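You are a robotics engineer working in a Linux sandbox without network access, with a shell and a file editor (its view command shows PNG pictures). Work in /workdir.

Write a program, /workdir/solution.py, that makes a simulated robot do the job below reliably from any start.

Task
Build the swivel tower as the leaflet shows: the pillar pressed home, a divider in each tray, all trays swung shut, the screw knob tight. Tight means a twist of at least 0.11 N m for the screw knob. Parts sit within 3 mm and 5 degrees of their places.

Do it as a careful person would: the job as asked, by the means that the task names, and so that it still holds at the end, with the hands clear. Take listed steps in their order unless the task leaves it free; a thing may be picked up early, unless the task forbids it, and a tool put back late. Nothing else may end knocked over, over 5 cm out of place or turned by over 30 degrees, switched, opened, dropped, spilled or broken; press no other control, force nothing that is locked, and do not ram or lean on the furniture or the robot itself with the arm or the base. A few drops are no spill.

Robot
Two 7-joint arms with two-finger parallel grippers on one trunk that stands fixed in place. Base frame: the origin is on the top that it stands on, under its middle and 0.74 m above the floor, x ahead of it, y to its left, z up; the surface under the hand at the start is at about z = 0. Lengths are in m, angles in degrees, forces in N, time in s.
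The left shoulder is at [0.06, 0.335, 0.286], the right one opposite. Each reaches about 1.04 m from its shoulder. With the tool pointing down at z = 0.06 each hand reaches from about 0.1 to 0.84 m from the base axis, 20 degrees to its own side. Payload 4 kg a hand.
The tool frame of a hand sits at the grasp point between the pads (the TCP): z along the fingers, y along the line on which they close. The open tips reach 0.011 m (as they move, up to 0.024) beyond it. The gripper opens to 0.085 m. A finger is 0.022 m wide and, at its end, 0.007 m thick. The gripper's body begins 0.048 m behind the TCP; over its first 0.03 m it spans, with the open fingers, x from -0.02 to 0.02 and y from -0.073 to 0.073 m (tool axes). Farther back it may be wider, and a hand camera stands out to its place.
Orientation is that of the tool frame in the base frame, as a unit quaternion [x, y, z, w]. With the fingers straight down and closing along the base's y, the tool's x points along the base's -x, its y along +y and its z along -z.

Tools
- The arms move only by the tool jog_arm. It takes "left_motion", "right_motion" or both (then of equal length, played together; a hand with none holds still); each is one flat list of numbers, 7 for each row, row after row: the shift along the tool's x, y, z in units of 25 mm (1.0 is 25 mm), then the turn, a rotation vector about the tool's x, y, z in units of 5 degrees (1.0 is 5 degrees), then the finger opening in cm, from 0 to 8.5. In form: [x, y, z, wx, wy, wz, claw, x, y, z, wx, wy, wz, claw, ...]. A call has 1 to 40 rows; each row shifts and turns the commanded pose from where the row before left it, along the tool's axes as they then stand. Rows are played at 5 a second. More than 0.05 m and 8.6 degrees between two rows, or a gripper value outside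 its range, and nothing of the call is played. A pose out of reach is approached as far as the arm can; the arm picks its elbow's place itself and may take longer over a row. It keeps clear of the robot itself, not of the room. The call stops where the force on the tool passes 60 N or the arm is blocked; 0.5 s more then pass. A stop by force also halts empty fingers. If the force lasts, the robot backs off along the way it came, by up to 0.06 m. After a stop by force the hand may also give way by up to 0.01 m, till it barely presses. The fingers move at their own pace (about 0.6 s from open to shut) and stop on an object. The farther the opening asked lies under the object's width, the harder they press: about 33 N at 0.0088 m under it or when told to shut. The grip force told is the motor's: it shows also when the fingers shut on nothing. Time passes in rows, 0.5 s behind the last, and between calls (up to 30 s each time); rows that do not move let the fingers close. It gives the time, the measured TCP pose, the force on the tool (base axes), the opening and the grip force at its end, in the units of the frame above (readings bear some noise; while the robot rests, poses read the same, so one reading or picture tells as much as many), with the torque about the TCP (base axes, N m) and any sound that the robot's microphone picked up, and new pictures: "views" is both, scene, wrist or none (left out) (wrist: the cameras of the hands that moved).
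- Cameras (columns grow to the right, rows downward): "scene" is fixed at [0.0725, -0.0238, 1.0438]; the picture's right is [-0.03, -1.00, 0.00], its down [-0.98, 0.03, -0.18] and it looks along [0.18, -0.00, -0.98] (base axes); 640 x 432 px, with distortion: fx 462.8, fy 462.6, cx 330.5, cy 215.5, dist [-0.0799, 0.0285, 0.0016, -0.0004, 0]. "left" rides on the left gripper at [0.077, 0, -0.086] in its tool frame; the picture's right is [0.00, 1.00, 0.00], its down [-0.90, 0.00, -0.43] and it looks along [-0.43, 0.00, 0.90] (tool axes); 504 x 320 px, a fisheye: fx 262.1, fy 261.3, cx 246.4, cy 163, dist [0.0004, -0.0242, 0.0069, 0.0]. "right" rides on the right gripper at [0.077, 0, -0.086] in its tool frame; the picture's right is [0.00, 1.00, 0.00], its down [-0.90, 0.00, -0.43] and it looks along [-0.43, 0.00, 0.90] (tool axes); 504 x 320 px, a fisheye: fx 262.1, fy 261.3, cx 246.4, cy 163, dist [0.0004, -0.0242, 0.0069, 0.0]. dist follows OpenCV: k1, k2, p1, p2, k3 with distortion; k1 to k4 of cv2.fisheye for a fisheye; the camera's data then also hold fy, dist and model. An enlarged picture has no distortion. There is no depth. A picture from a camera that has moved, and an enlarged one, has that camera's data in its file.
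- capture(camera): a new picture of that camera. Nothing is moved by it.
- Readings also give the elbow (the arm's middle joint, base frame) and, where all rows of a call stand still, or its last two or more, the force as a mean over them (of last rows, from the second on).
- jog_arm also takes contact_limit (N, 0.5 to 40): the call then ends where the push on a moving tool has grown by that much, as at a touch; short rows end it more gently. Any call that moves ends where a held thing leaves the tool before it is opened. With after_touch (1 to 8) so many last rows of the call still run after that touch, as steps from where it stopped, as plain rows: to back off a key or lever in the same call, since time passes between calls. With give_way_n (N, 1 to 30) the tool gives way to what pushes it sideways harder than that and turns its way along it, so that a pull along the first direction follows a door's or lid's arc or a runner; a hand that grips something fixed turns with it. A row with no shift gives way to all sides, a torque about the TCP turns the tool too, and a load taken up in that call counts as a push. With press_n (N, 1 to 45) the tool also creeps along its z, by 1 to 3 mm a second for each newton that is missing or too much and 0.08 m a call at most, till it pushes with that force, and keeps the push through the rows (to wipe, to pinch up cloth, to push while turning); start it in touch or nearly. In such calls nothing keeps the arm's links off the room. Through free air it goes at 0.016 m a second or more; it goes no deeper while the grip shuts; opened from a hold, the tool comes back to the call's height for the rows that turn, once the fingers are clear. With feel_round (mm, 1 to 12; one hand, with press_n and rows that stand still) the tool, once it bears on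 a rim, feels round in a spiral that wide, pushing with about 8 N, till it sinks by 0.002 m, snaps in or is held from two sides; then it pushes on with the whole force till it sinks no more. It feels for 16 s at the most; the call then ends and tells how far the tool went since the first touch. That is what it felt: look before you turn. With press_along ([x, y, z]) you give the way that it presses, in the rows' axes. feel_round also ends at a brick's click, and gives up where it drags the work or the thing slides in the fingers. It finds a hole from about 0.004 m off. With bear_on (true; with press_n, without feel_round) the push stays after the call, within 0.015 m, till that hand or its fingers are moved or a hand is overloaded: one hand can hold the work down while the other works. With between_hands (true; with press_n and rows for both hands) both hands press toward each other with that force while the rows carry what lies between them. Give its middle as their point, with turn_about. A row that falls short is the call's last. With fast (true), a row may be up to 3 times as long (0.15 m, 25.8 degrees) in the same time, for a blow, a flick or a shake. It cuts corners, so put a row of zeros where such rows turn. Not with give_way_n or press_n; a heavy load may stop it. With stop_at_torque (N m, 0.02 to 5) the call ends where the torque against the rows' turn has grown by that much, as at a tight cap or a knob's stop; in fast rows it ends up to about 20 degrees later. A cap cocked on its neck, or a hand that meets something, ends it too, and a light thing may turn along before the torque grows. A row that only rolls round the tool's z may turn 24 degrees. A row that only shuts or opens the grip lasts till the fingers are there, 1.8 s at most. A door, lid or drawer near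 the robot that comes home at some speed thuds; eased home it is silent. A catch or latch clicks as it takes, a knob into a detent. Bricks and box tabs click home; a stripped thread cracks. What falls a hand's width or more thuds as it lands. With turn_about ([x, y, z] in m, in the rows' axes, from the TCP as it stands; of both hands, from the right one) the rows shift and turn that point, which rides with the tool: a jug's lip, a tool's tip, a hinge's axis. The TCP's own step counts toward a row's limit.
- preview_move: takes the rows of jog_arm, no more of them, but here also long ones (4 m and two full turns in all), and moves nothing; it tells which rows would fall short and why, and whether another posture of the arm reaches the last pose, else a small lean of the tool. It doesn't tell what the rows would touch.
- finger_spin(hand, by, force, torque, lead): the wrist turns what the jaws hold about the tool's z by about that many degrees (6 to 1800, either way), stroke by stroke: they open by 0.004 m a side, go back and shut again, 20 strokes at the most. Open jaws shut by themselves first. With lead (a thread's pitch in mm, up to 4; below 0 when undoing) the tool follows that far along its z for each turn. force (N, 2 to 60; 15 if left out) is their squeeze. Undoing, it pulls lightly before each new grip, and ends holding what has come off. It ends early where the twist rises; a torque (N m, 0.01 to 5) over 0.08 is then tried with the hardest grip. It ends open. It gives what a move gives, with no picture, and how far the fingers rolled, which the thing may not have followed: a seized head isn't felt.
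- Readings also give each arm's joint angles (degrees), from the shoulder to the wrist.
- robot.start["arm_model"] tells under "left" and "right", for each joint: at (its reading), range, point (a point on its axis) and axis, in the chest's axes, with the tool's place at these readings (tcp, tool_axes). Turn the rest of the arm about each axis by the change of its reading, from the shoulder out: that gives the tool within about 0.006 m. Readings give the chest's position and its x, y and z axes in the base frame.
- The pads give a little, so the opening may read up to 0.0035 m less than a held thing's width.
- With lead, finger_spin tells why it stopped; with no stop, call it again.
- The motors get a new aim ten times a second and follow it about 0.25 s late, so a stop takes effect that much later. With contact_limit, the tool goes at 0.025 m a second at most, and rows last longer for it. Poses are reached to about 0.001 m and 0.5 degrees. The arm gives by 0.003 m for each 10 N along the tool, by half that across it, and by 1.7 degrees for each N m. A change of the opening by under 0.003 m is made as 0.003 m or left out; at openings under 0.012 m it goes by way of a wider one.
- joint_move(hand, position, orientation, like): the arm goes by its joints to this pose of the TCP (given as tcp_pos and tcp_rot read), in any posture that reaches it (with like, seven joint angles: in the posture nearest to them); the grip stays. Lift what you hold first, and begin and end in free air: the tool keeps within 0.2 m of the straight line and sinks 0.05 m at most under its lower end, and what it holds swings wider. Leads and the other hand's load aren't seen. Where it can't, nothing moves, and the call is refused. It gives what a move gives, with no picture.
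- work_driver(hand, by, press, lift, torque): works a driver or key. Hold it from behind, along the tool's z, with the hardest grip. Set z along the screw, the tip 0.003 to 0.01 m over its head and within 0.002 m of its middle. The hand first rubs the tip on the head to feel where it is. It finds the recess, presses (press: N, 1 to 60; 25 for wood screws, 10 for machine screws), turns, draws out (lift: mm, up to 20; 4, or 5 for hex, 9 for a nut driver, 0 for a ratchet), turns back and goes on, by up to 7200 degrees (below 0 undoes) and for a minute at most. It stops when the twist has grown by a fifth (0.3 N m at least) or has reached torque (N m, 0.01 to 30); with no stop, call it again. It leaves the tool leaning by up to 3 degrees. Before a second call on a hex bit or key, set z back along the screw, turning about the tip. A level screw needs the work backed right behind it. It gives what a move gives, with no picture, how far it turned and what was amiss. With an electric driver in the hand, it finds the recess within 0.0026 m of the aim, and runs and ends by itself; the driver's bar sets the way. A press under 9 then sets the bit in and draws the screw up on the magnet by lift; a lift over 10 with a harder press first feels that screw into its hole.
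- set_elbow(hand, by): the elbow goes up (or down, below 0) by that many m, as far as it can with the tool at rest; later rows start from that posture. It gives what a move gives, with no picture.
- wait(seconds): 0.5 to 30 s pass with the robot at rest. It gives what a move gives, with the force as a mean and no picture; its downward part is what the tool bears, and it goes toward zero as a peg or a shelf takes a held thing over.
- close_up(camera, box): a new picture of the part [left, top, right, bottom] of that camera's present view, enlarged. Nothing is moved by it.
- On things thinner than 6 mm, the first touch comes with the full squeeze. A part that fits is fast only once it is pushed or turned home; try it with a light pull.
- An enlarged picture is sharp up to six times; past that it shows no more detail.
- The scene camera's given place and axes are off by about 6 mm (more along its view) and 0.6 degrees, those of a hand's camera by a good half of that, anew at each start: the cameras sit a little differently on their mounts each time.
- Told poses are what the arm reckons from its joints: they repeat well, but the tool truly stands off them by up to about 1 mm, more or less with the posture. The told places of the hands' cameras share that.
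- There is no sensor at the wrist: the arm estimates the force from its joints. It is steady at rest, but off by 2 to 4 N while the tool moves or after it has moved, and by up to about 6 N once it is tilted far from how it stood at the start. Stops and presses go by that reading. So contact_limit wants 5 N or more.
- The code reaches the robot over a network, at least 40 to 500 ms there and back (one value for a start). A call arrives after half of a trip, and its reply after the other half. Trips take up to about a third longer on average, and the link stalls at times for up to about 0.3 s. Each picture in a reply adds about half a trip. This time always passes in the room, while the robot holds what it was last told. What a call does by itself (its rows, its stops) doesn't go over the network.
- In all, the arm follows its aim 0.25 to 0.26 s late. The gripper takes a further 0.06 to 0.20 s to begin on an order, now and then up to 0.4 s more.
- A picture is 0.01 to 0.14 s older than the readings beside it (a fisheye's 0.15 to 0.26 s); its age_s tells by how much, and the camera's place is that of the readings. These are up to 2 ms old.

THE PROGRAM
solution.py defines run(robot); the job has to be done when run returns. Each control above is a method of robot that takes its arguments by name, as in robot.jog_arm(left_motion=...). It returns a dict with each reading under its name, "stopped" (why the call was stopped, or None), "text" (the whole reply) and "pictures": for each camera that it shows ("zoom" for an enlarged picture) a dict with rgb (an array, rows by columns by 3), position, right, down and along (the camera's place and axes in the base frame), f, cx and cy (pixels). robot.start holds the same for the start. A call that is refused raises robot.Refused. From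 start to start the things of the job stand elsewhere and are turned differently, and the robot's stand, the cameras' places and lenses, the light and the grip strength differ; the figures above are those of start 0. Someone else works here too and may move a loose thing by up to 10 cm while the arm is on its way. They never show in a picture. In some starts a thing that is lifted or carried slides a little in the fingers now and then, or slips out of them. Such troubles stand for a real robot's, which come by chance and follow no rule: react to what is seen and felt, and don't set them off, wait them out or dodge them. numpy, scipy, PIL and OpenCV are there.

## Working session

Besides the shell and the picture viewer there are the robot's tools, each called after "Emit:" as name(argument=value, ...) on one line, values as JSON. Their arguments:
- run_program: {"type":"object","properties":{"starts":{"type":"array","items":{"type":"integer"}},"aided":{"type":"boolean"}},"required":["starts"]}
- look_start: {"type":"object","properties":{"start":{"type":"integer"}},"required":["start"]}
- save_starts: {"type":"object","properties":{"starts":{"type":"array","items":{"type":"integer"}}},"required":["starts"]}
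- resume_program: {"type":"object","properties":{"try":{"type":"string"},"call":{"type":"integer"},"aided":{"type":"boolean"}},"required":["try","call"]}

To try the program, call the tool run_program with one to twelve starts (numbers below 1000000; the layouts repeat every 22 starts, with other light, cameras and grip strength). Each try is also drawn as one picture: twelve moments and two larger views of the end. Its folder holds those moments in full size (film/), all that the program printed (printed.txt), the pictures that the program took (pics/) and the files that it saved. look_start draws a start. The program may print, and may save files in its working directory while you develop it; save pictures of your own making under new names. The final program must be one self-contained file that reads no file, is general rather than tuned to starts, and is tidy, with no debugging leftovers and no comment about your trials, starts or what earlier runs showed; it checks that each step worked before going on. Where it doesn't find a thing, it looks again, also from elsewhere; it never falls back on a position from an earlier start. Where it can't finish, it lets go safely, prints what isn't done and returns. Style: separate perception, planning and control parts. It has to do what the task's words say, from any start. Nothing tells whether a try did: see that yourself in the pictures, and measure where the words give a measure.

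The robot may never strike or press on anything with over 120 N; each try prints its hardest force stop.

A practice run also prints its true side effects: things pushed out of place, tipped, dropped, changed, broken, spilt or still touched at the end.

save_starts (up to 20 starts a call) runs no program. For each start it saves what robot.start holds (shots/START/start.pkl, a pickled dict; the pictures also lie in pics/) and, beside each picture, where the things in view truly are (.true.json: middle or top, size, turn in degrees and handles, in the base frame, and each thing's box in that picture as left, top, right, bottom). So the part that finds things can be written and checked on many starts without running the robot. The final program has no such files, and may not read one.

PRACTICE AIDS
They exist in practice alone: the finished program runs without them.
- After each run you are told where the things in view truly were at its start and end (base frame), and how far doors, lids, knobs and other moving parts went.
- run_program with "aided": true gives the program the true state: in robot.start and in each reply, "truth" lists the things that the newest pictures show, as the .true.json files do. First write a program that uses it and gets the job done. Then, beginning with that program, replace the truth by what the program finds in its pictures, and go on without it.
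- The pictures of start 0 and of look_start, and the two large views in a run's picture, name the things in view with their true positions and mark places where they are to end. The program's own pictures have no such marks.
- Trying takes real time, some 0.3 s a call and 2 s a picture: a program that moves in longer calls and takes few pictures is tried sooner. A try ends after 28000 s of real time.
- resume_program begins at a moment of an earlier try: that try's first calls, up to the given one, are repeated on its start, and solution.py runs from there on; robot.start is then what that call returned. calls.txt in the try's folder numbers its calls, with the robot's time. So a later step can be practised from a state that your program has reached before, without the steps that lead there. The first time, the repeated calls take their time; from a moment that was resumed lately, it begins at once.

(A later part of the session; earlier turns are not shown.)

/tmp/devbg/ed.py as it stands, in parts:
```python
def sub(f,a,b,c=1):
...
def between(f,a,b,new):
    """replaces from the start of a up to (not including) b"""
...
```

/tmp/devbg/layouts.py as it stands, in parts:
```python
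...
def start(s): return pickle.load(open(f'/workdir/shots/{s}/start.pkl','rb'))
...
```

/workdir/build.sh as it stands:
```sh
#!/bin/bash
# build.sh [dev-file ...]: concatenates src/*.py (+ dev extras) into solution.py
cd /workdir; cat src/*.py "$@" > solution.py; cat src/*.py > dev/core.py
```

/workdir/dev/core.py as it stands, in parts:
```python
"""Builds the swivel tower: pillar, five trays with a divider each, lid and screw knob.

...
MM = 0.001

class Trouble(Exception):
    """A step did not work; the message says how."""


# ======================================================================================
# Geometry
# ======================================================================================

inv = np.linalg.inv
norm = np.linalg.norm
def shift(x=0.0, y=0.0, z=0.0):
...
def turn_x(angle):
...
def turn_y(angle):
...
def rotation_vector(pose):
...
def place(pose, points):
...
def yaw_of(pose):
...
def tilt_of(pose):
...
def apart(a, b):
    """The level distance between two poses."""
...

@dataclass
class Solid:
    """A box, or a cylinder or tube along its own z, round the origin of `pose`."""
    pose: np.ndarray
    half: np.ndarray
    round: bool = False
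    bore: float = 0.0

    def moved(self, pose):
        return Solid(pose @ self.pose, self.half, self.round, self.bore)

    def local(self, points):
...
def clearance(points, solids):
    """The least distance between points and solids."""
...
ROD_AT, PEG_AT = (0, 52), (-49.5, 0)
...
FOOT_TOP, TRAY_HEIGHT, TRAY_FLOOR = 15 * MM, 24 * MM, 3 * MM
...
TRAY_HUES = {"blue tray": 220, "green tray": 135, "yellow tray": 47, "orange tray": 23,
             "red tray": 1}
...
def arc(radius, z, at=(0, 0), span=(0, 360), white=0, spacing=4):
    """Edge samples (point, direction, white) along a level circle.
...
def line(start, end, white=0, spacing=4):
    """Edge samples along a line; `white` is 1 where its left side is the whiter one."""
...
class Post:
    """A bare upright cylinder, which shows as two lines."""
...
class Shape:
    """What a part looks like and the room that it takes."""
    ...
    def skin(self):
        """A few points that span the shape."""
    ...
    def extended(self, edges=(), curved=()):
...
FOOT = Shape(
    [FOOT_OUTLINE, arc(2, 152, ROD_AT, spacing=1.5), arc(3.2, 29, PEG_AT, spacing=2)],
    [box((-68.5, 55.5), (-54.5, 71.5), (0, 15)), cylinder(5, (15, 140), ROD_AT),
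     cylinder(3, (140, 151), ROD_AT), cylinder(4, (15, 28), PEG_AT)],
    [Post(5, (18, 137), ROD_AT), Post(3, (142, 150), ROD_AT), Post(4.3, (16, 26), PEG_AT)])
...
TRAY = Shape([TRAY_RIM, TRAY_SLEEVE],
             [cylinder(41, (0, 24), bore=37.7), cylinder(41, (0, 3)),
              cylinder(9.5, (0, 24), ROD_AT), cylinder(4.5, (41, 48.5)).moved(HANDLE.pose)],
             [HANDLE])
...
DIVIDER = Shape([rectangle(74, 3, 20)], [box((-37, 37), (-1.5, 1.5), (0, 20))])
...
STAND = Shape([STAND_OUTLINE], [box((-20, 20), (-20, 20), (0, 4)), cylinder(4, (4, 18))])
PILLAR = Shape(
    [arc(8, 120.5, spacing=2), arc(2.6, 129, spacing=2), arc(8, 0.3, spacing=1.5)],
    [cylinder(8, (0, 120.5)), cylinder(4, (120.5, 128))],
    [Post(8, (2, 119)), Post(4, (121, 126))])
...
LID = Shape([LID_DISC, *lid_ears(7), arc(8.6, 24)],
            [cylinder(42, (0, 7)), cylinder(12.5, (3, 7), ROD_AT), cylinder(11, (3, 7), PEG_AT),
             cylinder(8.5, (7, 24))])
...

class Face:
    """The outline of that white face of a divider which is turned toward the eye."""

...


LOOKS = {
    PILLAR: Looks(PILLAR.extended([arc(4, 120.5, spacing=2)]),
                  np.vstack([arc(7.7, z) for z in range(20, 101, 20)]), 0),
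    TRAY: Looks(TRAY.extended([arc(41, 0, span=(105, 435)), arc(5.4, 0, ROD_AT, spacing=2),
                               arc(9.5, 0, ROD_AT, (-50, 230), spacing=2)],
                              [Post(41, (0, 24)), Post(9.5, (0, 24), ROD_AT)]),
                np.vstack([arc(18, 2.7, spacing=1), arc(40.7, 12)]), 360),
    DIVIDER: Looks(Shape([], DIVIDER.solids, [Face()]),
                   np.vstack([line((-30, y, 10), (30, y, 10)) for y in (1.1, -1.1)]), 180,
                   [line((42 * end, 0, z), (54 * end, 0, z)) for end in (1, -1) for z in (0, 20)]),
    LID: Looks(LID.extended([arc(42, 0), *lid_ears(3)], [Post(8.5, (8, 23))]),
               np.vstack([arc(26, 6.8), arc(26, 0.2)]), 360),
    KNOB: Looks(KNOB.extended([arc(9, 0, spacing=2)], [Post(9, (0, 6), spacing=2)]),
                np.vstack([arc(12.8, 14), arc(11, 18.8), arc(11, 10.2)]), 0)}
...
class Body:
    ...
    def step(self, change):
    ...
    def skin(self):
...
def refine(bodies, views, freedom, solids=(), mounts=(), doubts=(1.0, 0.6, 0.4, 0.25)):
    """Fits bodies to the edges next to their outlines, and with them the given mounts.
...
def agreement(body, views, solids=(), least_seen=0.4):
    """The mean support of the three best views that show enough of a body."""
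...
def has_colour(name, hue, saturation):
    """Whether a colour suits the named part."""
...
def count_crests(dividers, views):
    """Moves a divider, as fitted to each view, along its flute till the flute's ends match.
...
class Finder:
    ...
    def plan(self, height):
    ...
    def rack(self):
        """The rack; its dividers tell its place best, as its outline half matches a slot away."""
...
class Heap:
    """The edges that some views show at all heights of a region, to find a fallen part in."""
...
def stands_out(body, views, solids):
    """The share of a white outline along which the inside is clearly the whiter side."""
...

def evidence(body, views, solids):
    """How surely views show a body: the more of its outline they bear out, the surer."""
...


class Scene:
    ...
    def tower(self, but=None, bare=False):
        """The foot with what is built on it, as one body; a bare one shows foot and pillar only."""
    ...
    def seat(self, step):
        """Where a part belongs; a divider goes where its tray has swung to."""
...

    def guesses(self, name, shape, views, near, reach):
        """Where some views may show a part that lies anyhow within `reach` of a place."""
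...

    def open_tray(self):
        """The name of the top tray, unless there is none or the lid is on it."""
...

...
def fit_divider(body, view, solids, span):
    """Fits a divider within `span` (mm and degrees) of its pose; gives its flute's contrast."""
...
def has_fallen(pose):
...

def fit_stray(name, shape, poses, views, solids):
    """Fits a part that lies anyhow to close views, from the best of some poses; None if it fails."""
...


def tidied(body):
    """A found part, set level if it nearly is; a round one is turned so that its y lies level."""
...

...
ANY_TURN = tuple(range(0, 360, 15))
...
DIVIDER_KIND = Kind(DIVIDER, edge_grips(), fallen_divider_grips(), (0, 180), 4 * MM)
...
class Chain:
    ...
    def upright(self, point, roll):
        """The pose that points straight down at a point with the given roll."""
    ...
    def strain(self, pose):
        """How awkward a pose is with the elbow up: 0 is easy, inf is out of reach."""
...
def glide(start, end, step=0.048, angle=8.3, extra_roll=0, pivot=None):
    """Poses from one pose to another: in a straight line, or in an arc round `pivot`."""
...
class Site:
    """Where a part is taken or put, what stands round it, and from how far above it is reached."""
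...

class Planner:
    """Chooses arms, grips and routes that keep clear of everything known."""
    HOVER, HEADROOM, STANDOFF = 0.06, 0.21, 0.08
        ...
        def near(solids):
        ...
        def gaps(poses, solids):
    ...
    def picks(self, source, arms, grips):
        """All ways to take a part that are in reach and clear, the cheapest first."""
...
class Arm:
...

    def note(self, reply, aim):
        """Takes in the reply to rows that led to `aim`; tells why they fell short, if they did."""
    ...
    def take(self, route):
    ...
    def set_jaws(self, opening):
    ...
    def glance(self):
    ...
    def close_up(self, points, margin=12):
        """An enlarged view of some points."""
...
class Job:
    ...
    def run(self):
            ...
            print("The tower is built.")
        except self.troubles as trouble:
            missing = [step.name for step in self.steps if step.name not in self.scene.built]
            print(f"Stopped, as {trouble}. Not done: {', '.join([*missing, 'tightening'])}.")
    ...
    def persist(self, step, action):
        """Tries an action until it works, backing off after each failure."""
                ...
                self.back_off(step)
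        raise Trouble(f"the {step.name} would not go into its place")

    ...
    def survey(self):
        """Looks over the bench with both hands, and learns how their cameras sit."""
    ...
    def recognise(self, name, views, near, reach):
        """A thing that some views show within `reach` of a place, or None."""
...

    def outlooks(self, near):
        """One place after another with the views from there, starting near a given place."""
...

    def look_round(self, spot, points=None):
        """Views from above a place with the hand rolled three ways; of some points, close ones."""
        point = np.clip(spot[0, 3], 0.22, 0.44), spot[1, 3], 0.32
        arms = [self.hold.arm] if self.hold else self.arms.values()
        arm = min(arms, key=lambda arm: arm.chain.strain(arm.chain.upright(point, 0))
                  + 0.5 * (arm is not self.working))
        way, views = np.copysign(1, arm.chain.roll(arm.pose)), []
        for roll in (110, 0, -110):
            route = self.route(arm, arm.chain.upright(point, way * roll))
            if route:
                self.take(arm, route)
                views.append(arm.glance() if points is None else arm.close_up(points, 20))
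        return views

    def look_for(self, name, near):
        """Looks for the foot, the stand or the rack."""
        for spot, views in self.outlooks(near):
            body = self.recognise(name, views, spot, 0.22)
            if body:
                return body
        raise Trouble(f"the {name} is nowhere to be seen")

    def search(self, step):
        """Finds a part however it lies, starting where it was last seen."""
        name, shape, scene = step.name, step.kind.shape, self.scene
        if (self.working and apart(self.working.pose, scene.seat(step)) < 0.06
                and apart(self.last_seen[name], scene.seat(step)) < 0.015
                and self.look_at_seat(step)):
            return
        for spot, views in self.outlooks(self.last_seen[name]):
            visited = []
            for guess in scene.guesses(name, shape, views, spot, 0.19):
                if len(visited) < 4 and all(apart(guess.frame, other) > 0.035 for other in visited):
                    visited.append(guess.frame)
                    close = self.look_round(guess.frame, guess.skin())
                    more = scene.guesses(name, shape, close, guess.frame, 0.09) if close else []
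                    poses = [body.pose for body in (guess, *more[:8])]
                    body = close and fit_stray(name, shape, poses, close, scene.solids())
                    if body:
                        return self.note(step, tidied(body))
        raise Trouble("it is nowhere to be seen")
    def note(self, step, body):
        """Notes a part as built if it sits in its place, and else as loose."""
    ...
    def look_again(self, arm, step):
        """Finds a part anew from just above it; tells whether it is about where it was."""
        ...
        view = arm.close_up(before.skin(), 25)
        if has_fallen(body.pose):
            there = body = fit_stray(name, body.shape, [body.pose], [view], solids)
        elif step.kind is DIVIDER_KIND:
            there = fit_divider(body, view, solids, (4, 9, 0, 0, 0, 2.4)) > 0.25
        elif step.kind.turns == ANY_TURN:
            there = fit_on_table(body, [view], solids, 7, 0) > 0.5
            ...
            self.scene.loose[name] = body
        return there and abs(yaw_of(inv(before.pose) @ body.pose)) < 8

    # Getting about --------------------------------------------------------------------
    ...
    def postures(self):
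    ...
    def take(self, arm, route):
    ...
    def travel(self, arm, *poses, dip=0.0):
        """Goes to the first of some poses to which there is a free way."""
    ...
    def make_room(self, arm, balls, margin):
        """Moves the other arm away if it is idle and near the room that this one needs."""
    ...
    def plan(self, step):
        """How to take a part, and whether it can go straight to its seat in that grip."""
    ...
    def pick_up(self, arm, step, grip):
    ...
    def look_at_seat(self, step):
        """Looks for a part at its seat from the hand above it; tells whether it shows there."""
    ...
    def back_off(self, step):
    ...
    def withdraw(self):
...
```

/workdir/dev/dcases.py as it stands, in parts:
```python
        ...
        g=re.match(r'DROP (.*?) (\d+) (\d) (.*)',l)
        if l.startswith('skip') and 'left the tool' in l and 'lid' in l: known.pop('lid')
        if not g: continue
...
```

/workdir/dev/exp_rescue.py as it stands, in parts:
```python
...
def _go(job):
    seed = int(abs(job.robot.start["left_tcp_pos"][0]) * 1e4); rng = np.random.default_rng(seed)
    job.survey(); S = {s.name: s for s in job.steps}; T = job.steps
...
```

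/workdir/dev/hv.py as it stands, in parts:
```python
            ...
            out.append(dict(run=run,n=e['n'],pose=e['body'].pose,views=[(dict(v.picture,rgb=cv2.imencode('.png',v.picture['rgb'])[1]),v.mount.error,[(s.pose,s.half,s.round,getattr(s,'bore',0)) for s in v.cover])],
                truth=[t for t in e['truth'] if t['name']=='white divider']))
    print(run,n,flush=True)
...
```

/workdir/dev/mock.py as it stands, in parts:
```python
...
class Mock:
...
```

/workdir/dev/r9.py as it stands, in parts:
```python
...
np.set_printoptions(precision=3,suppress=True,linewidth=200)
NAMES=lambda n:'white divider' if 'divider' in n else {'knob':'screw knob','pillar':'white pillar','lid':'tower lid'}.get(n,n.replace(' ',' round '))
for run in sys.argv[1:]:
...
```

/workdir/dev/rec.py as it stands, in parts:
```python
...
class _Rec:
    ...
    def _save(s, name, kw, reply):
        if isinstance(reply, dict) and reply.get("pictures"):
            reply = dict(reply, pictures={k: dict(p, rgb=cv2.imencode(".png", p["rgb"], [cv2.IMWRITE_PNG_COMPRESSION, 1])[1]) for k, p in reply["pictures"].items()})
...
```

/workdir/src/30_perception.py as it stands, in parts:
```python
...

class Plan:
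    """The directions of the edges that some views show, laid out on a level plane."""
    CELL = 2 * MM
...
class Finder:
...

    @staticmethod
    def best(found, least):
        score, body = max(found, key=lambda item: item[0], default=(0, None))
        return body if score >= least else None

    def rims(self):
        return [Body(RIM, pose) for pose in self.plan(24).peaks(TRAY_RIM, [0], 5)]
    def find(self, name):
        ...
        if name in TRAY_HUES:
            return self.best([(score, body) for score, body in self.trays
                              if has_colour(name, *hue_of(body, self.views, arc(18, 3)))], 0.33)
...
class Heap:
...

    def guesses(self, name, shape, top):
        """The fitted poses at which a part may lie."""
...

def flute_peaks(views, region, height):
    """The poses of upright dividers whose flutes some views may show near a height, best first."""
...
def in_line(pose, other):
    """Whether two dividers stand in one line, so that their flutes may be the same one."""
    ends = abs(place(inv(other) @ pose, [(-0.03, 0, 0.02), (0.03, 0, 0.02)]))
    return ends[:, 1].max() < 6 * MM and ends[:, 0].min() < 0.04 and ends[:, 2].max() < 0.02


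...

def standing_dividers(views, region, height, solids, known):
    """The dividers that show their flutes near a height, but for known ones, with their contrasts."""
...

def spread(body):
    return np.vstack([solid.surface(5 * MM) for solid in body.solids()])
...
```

```bash
cd /workdir/dev; cat ed.py; cat > e1.py <<'EOF'
from ed import *
sub('30','''    ends = abs(place(inv(other) @ pose, [(-0.03, 0, 0.02), (0.03, 0, 0.02)]))
    return ends[:, 1].max() < 6 * MM and ends[:, 0].min() < 0.04 and ends[:, 2].max() < 0.02
''','''    ends = abs(place(inv(other) @ pose, [(-0.03, 0, 0.02), (0.03, 0, 0.02)]) - [0, 0, 0.02])
    return ends[:, 1].max() < 6 * MM and ends[:, 0].min() < 0.04 and ends[:, 2].max() < 0.015
''')
between('30','    def guesses(self, name, shape, top):','def flute_peaks','''    def guesses(self, name, looks, top):
        """The poses near which a part may lie, the likeliest first."""
        peaks = [peak for pose in self.attitudes(looks) for peak in self.peaks(looks, pose, top)]
        bodies = (Body(looks.shape, pose) for _, pose in sorted(peaks, key=lambda peak: -peak[0]))
        poses = (body.pose for body in bodies if rests(body, self.solids, 10 * MM)
                 and shows_colour(name, body, looks, self.views, self.solids))
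        return list(itertools.islice(poses, 40))


''')
between('30','def standing_dividers(','def spread(','''def standing_divider(views, region, heights, solids, known):
    """The pose of a divider, other than the known ones, that shows its flute, or None."""
    found = []
    for height in heights:
        tried = []
        for pose in flute_peaks(views, region, height):
            if len(tried) < 4 and not any(in_line(pose, other) for other in known + tried):
                tried.append(pose)
        found += [locate_flute(pose, views, solids) for pose in tried]
    return best_of([(contrast, pose) for contrast, pose in found
                    if not any(in_line(pose, other) for other in known)], 0.37)


''')
sub('30','''    @staticmethod
    def best(found, least):
        score, body = max(found, key=lambda item: item[0], default=(0, None))
        return body if score >= least else None

''','')
sub('30','''class Plan:
''','''def best_of(found, least):
    """Of some pairs of a score and a thing, the best thing; None if it scores less than `least`."""
    score, thing = max(found, key=lambda pair: pair[0], default=(0, None))
    return thing if score >= least else None


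class Plan:
''')
EOF
PYTHONPATH=. python3 e1.py; cd ..; sed -i 's/self\.best(/best_of(/' src/30_perception.py; grep -n -A2 "best_of(" src/30_perception.py
```

```text
def sub(f,a,b,c=1):
    f='/workdir/src/'+[x for x in __import__('os').listdir('/workdir/src') if x.startswith(f)][0]
    s=open(f).read(); assert s.count(a)>=1,(f,a); open(f,'w').write(s.replace(a,b,c))
def between(f,a,b,new):
    """replaces from the start of a up to (not including) b"""
    f='/workdir/src/'+[x for x in __import__('os').listdir('/workdir/src') if x.startswith(f)][0]
    s=open(f).read(); i=s.index(a); j=s.index(b,i+len(a)) if b else len(s); open(f,'w').write(s[:i]+new+s[j:])
326:def best_of(found, least):
327-    """Of some pairs of a score and a thing, the best thing; None if it scores less than `least`."""
328-    score, thing = max(found, key=lambda pair: pair[0], default=(0, None))
--
417:            return best_of([(score, body) for score, body in self.trays
418-                              if has_colour(name, *hue_of(body, self.views, arc(18, 3)))], 0.33)
419-        return {"foot": self.foot, "rack": self.rack, "pillar": self.pillar, "lid": self.lid,
--
433:        return best_of([(score, body) for score, body in found
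434-                          if has_colour("lid", *hue_of(body, self.views, arc(26, 7)))], 0.55)
435-
--
439:        return best_of([self.settle(shape, pose @ turn_z(quarter) @ centre)
440-                          for pose in self.plan(15).peaks(square, range(0, 90, 5), 3)
441-                          for quarter in range(0, 360, 90)], 0.5)
--
452:        return best_of([self.settle(shape, pose, 8)
453-                          for pose in self.plan(6).peaks(STAND_OUTLINE, range(0, 90, 10), 8)], 0.35)
454-
--
462:        return best_of(found, 0.3)
463-
464-
--
580:    return best_of([(contrast, pose) for contrast, pose in found
581-                    if not any(in_line(pose, other) for other in known)], 0.37)
582-
```

```bash
cd /workdir/dev; cat > e1.py <<'EOF'
from ed import *
sub('30','''                              if has_colour(name, *hue''','''                            if has_colour(name, *hue''')
sub('30','''                          if has_colour("lid", *hue''','''                        if has_colour("lid", *hue''')
sub('30','''                          for pose in self.plan(15).peaks(square, range(0, 90, 5), 3)
                          for quarter''','''                        for pose in self.plan(15).peaks(square, range(0, 90, 5), 3)
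                        for quarter''')
sub('30','''                          for pose in self.plan(6).peaks(STAND''','''                        for pose in self.plan(6).peaks(STAND''')
between('20','@dataclass\nclass Looks:','class Face:','''@dataclass
class Looks:
    """How a part looks from any side."""
    shape: Shape
    patches: np.ndarray    # samples just under the surfaces that have the part's colour
    spin: float            # the least turn about its z that leaves it the same
    twins: tuple = ()      # poses, end for end, in which it looks nearly the same
    voids: tuple = ()      # samples of where its straight edges must have ended


''')
between('20','LOOKS = {','    LID: Looks','''LOOKS = {
    PILLAR: Looks(PILLAR.extended([arc(4, 120.5, spacing=2)]),
                  np.vstack([arc(7.7, z) for z in range(20, 101, 20)]), 0,
                  [shift(z=120.5 * MM) @ turn_x(180)]),
    TRAY: Looks(TRAY.extended([arc(41, 0, span=(105, 435)), arc(5.4, 0, ROD_AT, spacing=2),
                               arc(9.5, 0, ROD_AT, (-50, 230), spacing=2)],
                              [Post(41, (0, 24)), Post(9.5, (0, 24), ROD_AT)]),
                np.vstack([arc(18, 2.7, spacing=1), arc(18, 0.3, spacing=1), arc(40.7, 12)]), 360),
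    DIVIDER: Looks(Shape([], DIVIDER.solids, [Face()]),
                   np.vstack([line((-30, y, 10), (30, y, 10)) for y in (1.1, -1.1)]), 180,
                   [shift(z=20 * MM) @ turn_y(180)],
                   [line((42 * end, 0, z), (54 * end, 0, z)) for end in (1, -1) for z in (0, 20)]),
''')
between('30','    def guesses(self, name, shape, views, near, reach):','    def open_tray','''    def calibrate(self, views):
        """Gives some views from one place a mount of their own, fitted to the known things."""
        mount = replace(views[0].mount)
        for view in views:
            view.mount = mount
        bodies = [Body(body.shape, body.pose) for body in
                  (self.tower(), *self.fixed.values(), *self.loose.values())
                  if body.shape is not DIVIDER]
        refine(bodies, views, (2, 2, 0, 0, 0, 2), mounts=[mount], doubts=(2, 1.2, 0.7, 0.4))

    def stray(self, name, shape, views, near, reach, poses=()):
        """A part that some close views show lying anyhow within `reach` of a place, or None."""
        self.calibrate(views)
        region, solids = [near[:2, 3] - reach, near[:2, 3] + reach], self.solids()
        top = max(body.pose[2, 3] for body in (Body(FOOT, shift(z=FOOT_TOP)),
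                                               *self.built.values())) + TRAY_HEIGHT
        known = [body.pose for body in self.loose.values() if body.shape is shape]
        poses = [*poses, *Heap(views, region, solids).guesses(name, LOOKS[shape], top)]
        pose = fit_stray(name, shape, poses, views, solids, known)
        if pose is None and shape is DIVIDER:
            by_tower = apart(near, self.foot) < reach + 0.05
            heights = [0.027, *[top + 2 * MM, top + 17 * MM] * bool(by_tower)]
            pose = standing_divider(views, region, heights, solids, known)
        return None if pose is None else tidied(Body(shape, pose))

''')
between('30','def fit_stray(','def tidied','''def fit_stray(name, shape, poses, views, solids, known):
    """The pose at which views show a part, other than the known ones, near one of some poses.

    None if they bear out none of them.
    """
    looks, middle = LOOKS[shape], shape.middle()

    def fitted(pose, doubts):
        body = Body(looks.shape, pose, middle)
        refine([body], views, (5, 5, 5, 10, 10, 10), solids, doubts=doubts)
        plain = (all(norm((body.frame - other @ middle)[:3, 3]) > 6 * MM for other in known)
                 and rests(body, solids, 6 * MM) and looks_right(name, body, looks, views, solids))
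        return plain * evidence(body, views, solids), body.pose

    pose = best_of([fitted(pose, (3, 2, 1.2, 0.7, 0.4)) for pose in poses], LEAST_EVIDENCE)
    if pose is None:
        return None
    pose = best_of([fitted(pose @ twin, (1, 0.6, 0.4, 0.3)) for twin in (shift(), *looks.twins)], 0)
    return settled(Body(shape, pose), solids)


def fit_fallen(name, body, view, solids):
    """Moves a part that lies anyhow a little over the table; tells whether a view shows it."""
    looks, middle = LOOKS[body.shape], (body.pose @ body.shape.middle())[:3, 3]
    guess = Body(looks.shape, body.pose, inv(body.pose) @ shift(*middle))
    search(guess, [view], (4, 4, 0, 0, 0, 3), solids, ticks=9)
    refine([guess], [view], (3, 3, 0.5, 1, 1, 3), solids, doubts=(1.4, 1, 0.7, 0.5, 0.3))
    body.pose = guess.pose
    return agreement(guess, [view], solids, 0.1) > 0.45 and looks_right(name, guess, looks, [view], solids)


def settled(body, solids):
    """The pose of a body, moved a little up or down till it just touches what it lies on."""
    points = spread(body)

    def loss(rise):
        moved = points + [0, 0, rise]
        return abs(min(moved[:, 2].min(), clearance(moved, solids))) + 0.1 * abs(rise)

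    return shift(z=min(np.linspace(-2.5, 2.5, 21) * MM, key=loss)) @ body.pose


''')
sub('30','''def evidence(body, views, solids):''','''def looks_right(name, body, looks, views, solids):
    """Whether a body has the colour of the named part, and a divider's face stands out white."""
    return bool(shows_colour(name, body, looks, views, solids)
                and (looks is not LOOKS[DIVIDER] or stands_out(body, views, solids) > 0.6))


LEAST_EVIDENCE = 3.5


def evidence(body, views, solids):''')
sub('40','''class Planner:
''','''def lookouts(near, spacing):
    """Places to search from, the nearest first: a grid over the bench, and one in its gaps."""
    steps = [step for step in itertools.product(range(-16, 17), repeat=2) if sum(step) % 2 == 0]
    steps.sort(key=lambda step: norm(step) + 3 * (step[0] % 2))
    spots = near[:2, 3] + np.array(steps) * spacing / 2
    return [shift(x, y) for x, y in spots if 0.03 < x < 0.7 and abs(y) < 0.8]


class Planner:
''')
between('60','    def outlooks(self, near):','    def note(self','''    def look_round(self, spot, points=None):
        """Views from above a place with the hand rolled three ways; of some points, close ones."""
        point = np.clip(spot[0, 3], 0.22, 0.44), spot[1, 3], 0.32
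        arms = [self.hold.arm] if self.hold else self.arms.values()
        arm = min(arms, key=lambda arm: arm.chain.strain(arm.chain.upright(point, 0))
                  + 0.5 * (arm is not self.working))
        way, views = np.copysign(1, arm.chain.roll(arm.pose)), []
        for roll in (110, 0, -110):
            route = self.route(arm, arm.chain.upright(point, way * roll))
            if route:
                self.take(arm, route)
                views.append(arm.glance() if points is None else arm.close_up(points, 20))
        return views

    def look_for(self, name, near):
        """Looks for the foot, the stand or the rack."""
        for spot in lookouts(near, 0.25)[:12]:
            views = self.look_round(spot)
            body = views and self.recognise(name, views, spot, 0.22)
            if body:
                return body
        raise Defeat(f"the {name} is nowhere to be seen")

    def search(self, step):
        """Finds a part however it lies, starting where it was last seen."""
        name, shape, scene = step.name, step.kind.shape, self.scene
        if (self.working and apart(self.working.pose, scene.seat(step)) < 0.06
                and apart(self.last_seen[name], scene.seat(step)) < 0.015
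                and self.look_at_seat(step)):
            return
        for spot in lookouts(self.last_seen[name], 0.16)[:40]:
            views = self.look_round(spot, place(spot, arc(125, 20)[:, :3]))
            guess = len(views) > 1 and scene.stray(name, shape, views, spot, 0.12)
            if guess:
                spot = guess.pose @ shape.middle()
                views = self.look_round(spot, guess.skin())
                body = len(views) > 1 and scene.stray(name, shape, views, spot, 0.08, [guess.pose])
                if body:
                    return self.note(step, body)
        raise Defeat(f"the {name} is nowhere to be seen")

''')
between('60','''        if has_fallen(body.pose):
            there = body = fit_stray''','''        elif step.kind.turns == ANY_TURN:''','''        if (step.kind is DIVIDER_KIND and tilt_of(body.pose) < 45
                and fit_divider(body, view, solids, (4, 9, 0, 0, 0, 2.4)) > 0.25):
            there = True
            count_crests([body], [view])
        elif has_fallen(before.pose) or step.kind is DIVIDER_KIND:
            body.pose = before.pose
            there = has_fallen(before.pose) and fit_fallen(name, body, view, solids)
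''')
sub('60','''        return there and abs(yaw_of(inv(before.pose) @ body.pose)) < 8
''','''        return there and norm(rotation_vector(inv(before.pose) @ body.pose)) < np.radians(8)
''')
sub('00','''class Trouble(Exception):
    """A step did not work; the message says how."""
''','''class Trouble(Exception):
    """A step did not work; the message says how."""


class Defeat(Exception):
    """The job cannot be finished; the message says why."""
''')
sub('60','''        except self.troubles as trouble:
            missing''','''        except (Defeat, *self.troubles) as trouble:
            missing''')
sub('60','''raise Trouble(f"the {step.name} would not go''','''raise Defeat(f"the {step.name} would not go''')
EOF
PYTHONPATH=. python3 e1.py; cd ..; ./build.sh dev/rec.py; python3 -m pyflakes dev/core.py 2>&1 | head; grep -n "Mount(" dev/mock*.py dev/r9.py dev/replay.py dev/snap.py
```

```text
python3.13: No module named pyflakes
```

```bash
cd /workdir; cat > dev/exp_collect.py <<'EOF'


LIMIT = 1500
NAMES = lambda n: 'white divider' if 'divider' in n else {'knob': 'screw knob', 'pillar': 'white pillar', 'lid': 'tower lid'}.get(n, n.replace(' ', ' round '))
def _drop(job, step, rng):
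    arm = job.hold.arm; here = job.hold.body.pose
    goal = shift(*(job.scene.foot - here)[:2, 3], job.CARRY - here[2, 3]) @ arm.aim
    goal = arm.chain.upright(goal[:3, 3], arm.chain.roll(arm.aim)) if job.route(arm, goal) is None else goal
    route = job.route(arm, goal)
    poses = route.legs[0][0] if route and route.legs[0][1] is None else glide(arm.aim, shift(-0.03, 0, 0.1) @ arm.aim)
    if route: job.make_room(arm, route.balls, 0.02)
    poses = [arm.aim] * 3 + poses[:int(rng.integers(len(poses) // 4, len(poses) + 1))]; poses += poses[-1:] * 2
    rows = np.reshape(arm.rows(poses[:40]), (-1, 7)); rows[-5:, 6] = job.hold.grip.opening * 100
    arm.note(job.robot.jog_arm(**{arm.side + "_motion": rows.ravel().tolist()}), poses[:40][-1]); arm.set_jaws(0)
def _watch(job):
    """records every Scene.stray call with the truth"""
    seen, save, sc, out = [], job.robot._save, job.scene, []
    job.robot._save = lambda name, kw, r: (save(name, kw, r), isinstance(r, dict) and r.get("pictures") and seen.append(r.get("truth", [])))[0]
    names = {globals()[k]: k for k in ('TRAY', 'DIVIDER', 'PILLAR', 'LID', 'KNOB', 'FOOT', 'STAND', 'RACK')}
    pv = lambda v: (dict(v.picture, rgb=cv2.imencode('.png', v.picture['rgb'])[1]), v.mount.error, [(s.pose, s.half, s.round, s.bore) for s in v.cover])
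    stray = sc.stray
    def hook(name, shape, views, near, reach, poses=()):
        ts = list({tuple(t['centre']): t for L in seen[-len(views):] for t in L if t['name'] == NAMES(name)}.values())
        ts = [t for t in ts if all(norm((b.pose @ b.shape.middle())[:3, 3] - t['centre']) > 0.005 for b in sc.loose.values() if b.shape is shape)]
        rec = dict(name=name, shape=names[shape], near=near, reach=reach, views=[pv(v) for v in views], truth=ts, foot=sc.foot, poses=list(poses), n=job.robot._n,
                   **{k: {n: (names[b.shape], b.pose) for n, b in getattr(sc, k).items()} for k in ('fixed', 'loose', 'built')})
        t0 = _time.process_time(); body = stray(name, shape, views, near, reach, poses); rec['found'] = body and body.pose
        out.append(rec); _pk.dump(out, open("cases.pkl", "wb"))
        mm = lambda p: (np.array(p) * 1000).round().astype(int).tolist()
        c = body and (body.pose @ shape.middle())[:3, 3]; t = min(ts, key=lambda t: norm(t['centre'] - (c if body else near[:3, 3])), default=None)
        print(f" {name[:6]} {reach}", f"off {mm(c - t['centre'])} t{tilt_of(body.pose):.0f}/{t['tilt']}" if body and t else f"FALSE {mm(c)}" if body else f"none; true at {mm(t['centre'][:2] - near[:2, 3])} z{mm(t['centre'][2])} t{t['tilt']}" if t else "none", f"{_time.process_time() - t0:.0f}s")
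        return body
    sc.stray = hook
    return seen
def _go(job):
    global lookouts
    seed = int(abs(job.robot.start["left_tcp_pos"][0]) * 1e4); rng = np.random.default_rng(seed)
    job.survey(); S = {s.name: s for s in job.steps}; T = job.steps; sc = job.scene; seen = _watch(job)
    real, every = 2 * (seed % 3 == 0), lookouts
    lookouts = lambda near, spacing: every(near, spacing)[:3]
    for s in T[:real]: job.persist(s, job.add)
    for name in ["knob", "lid"] + ["pillar"] * (real == 0) + list(rng.permutation(list(TRAY_HUES)[1:]))[:2] + ["knob", "lid"] + ["pillar"] * (real == 0):
        step = job.step = S[name]
        try:
            if name not in sc.loose: continue
            pose = sc.loose[name].pose; pl = job.planner
            source = Site(shift(z=job.SETTLE * has_fallen(pose)) @ pose, sc.solids(name), pl.HOVER)
            transfer = pl.transfer(step.kind, source, None, job.postures(), pl.picks(source, job.postures(), step.kind.grips + step.kind.spare))
            if not transfer: print("no grip", name); continue
            arm, grip = job.arms[transfer.side], transfer.grip
            job.make_room(arm, transfer.balls, 0.09); arm.claw = grip.opening
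            job.travel(arm, shift(z=0.06) @ pose @ grip.pose, dip=0.06)
            if not job.look_again(arm, step): print("skip", name); continue
            job.pick_up(arm, step, grip); _drop(job, step, rng)
        except job.troubles as e:
            print("trouble", name, e)
            if job.hold and "left the tool" not in str(e): job.hold.arm.set_jaws(job.hold.grip.opening); job.hold.arm.set_jaws(0)
        try:
            job.back_off(step)
            if name not in sc.loose: job.search(step)
        except (Defeat, *job.troubles) as e: print("trouble2", name, e)
    job.withdraw()
EOF
./build.sh dev/rec.py dev/exp_collect.py; python3 -c "import solution"
```

```text
(no output)
```

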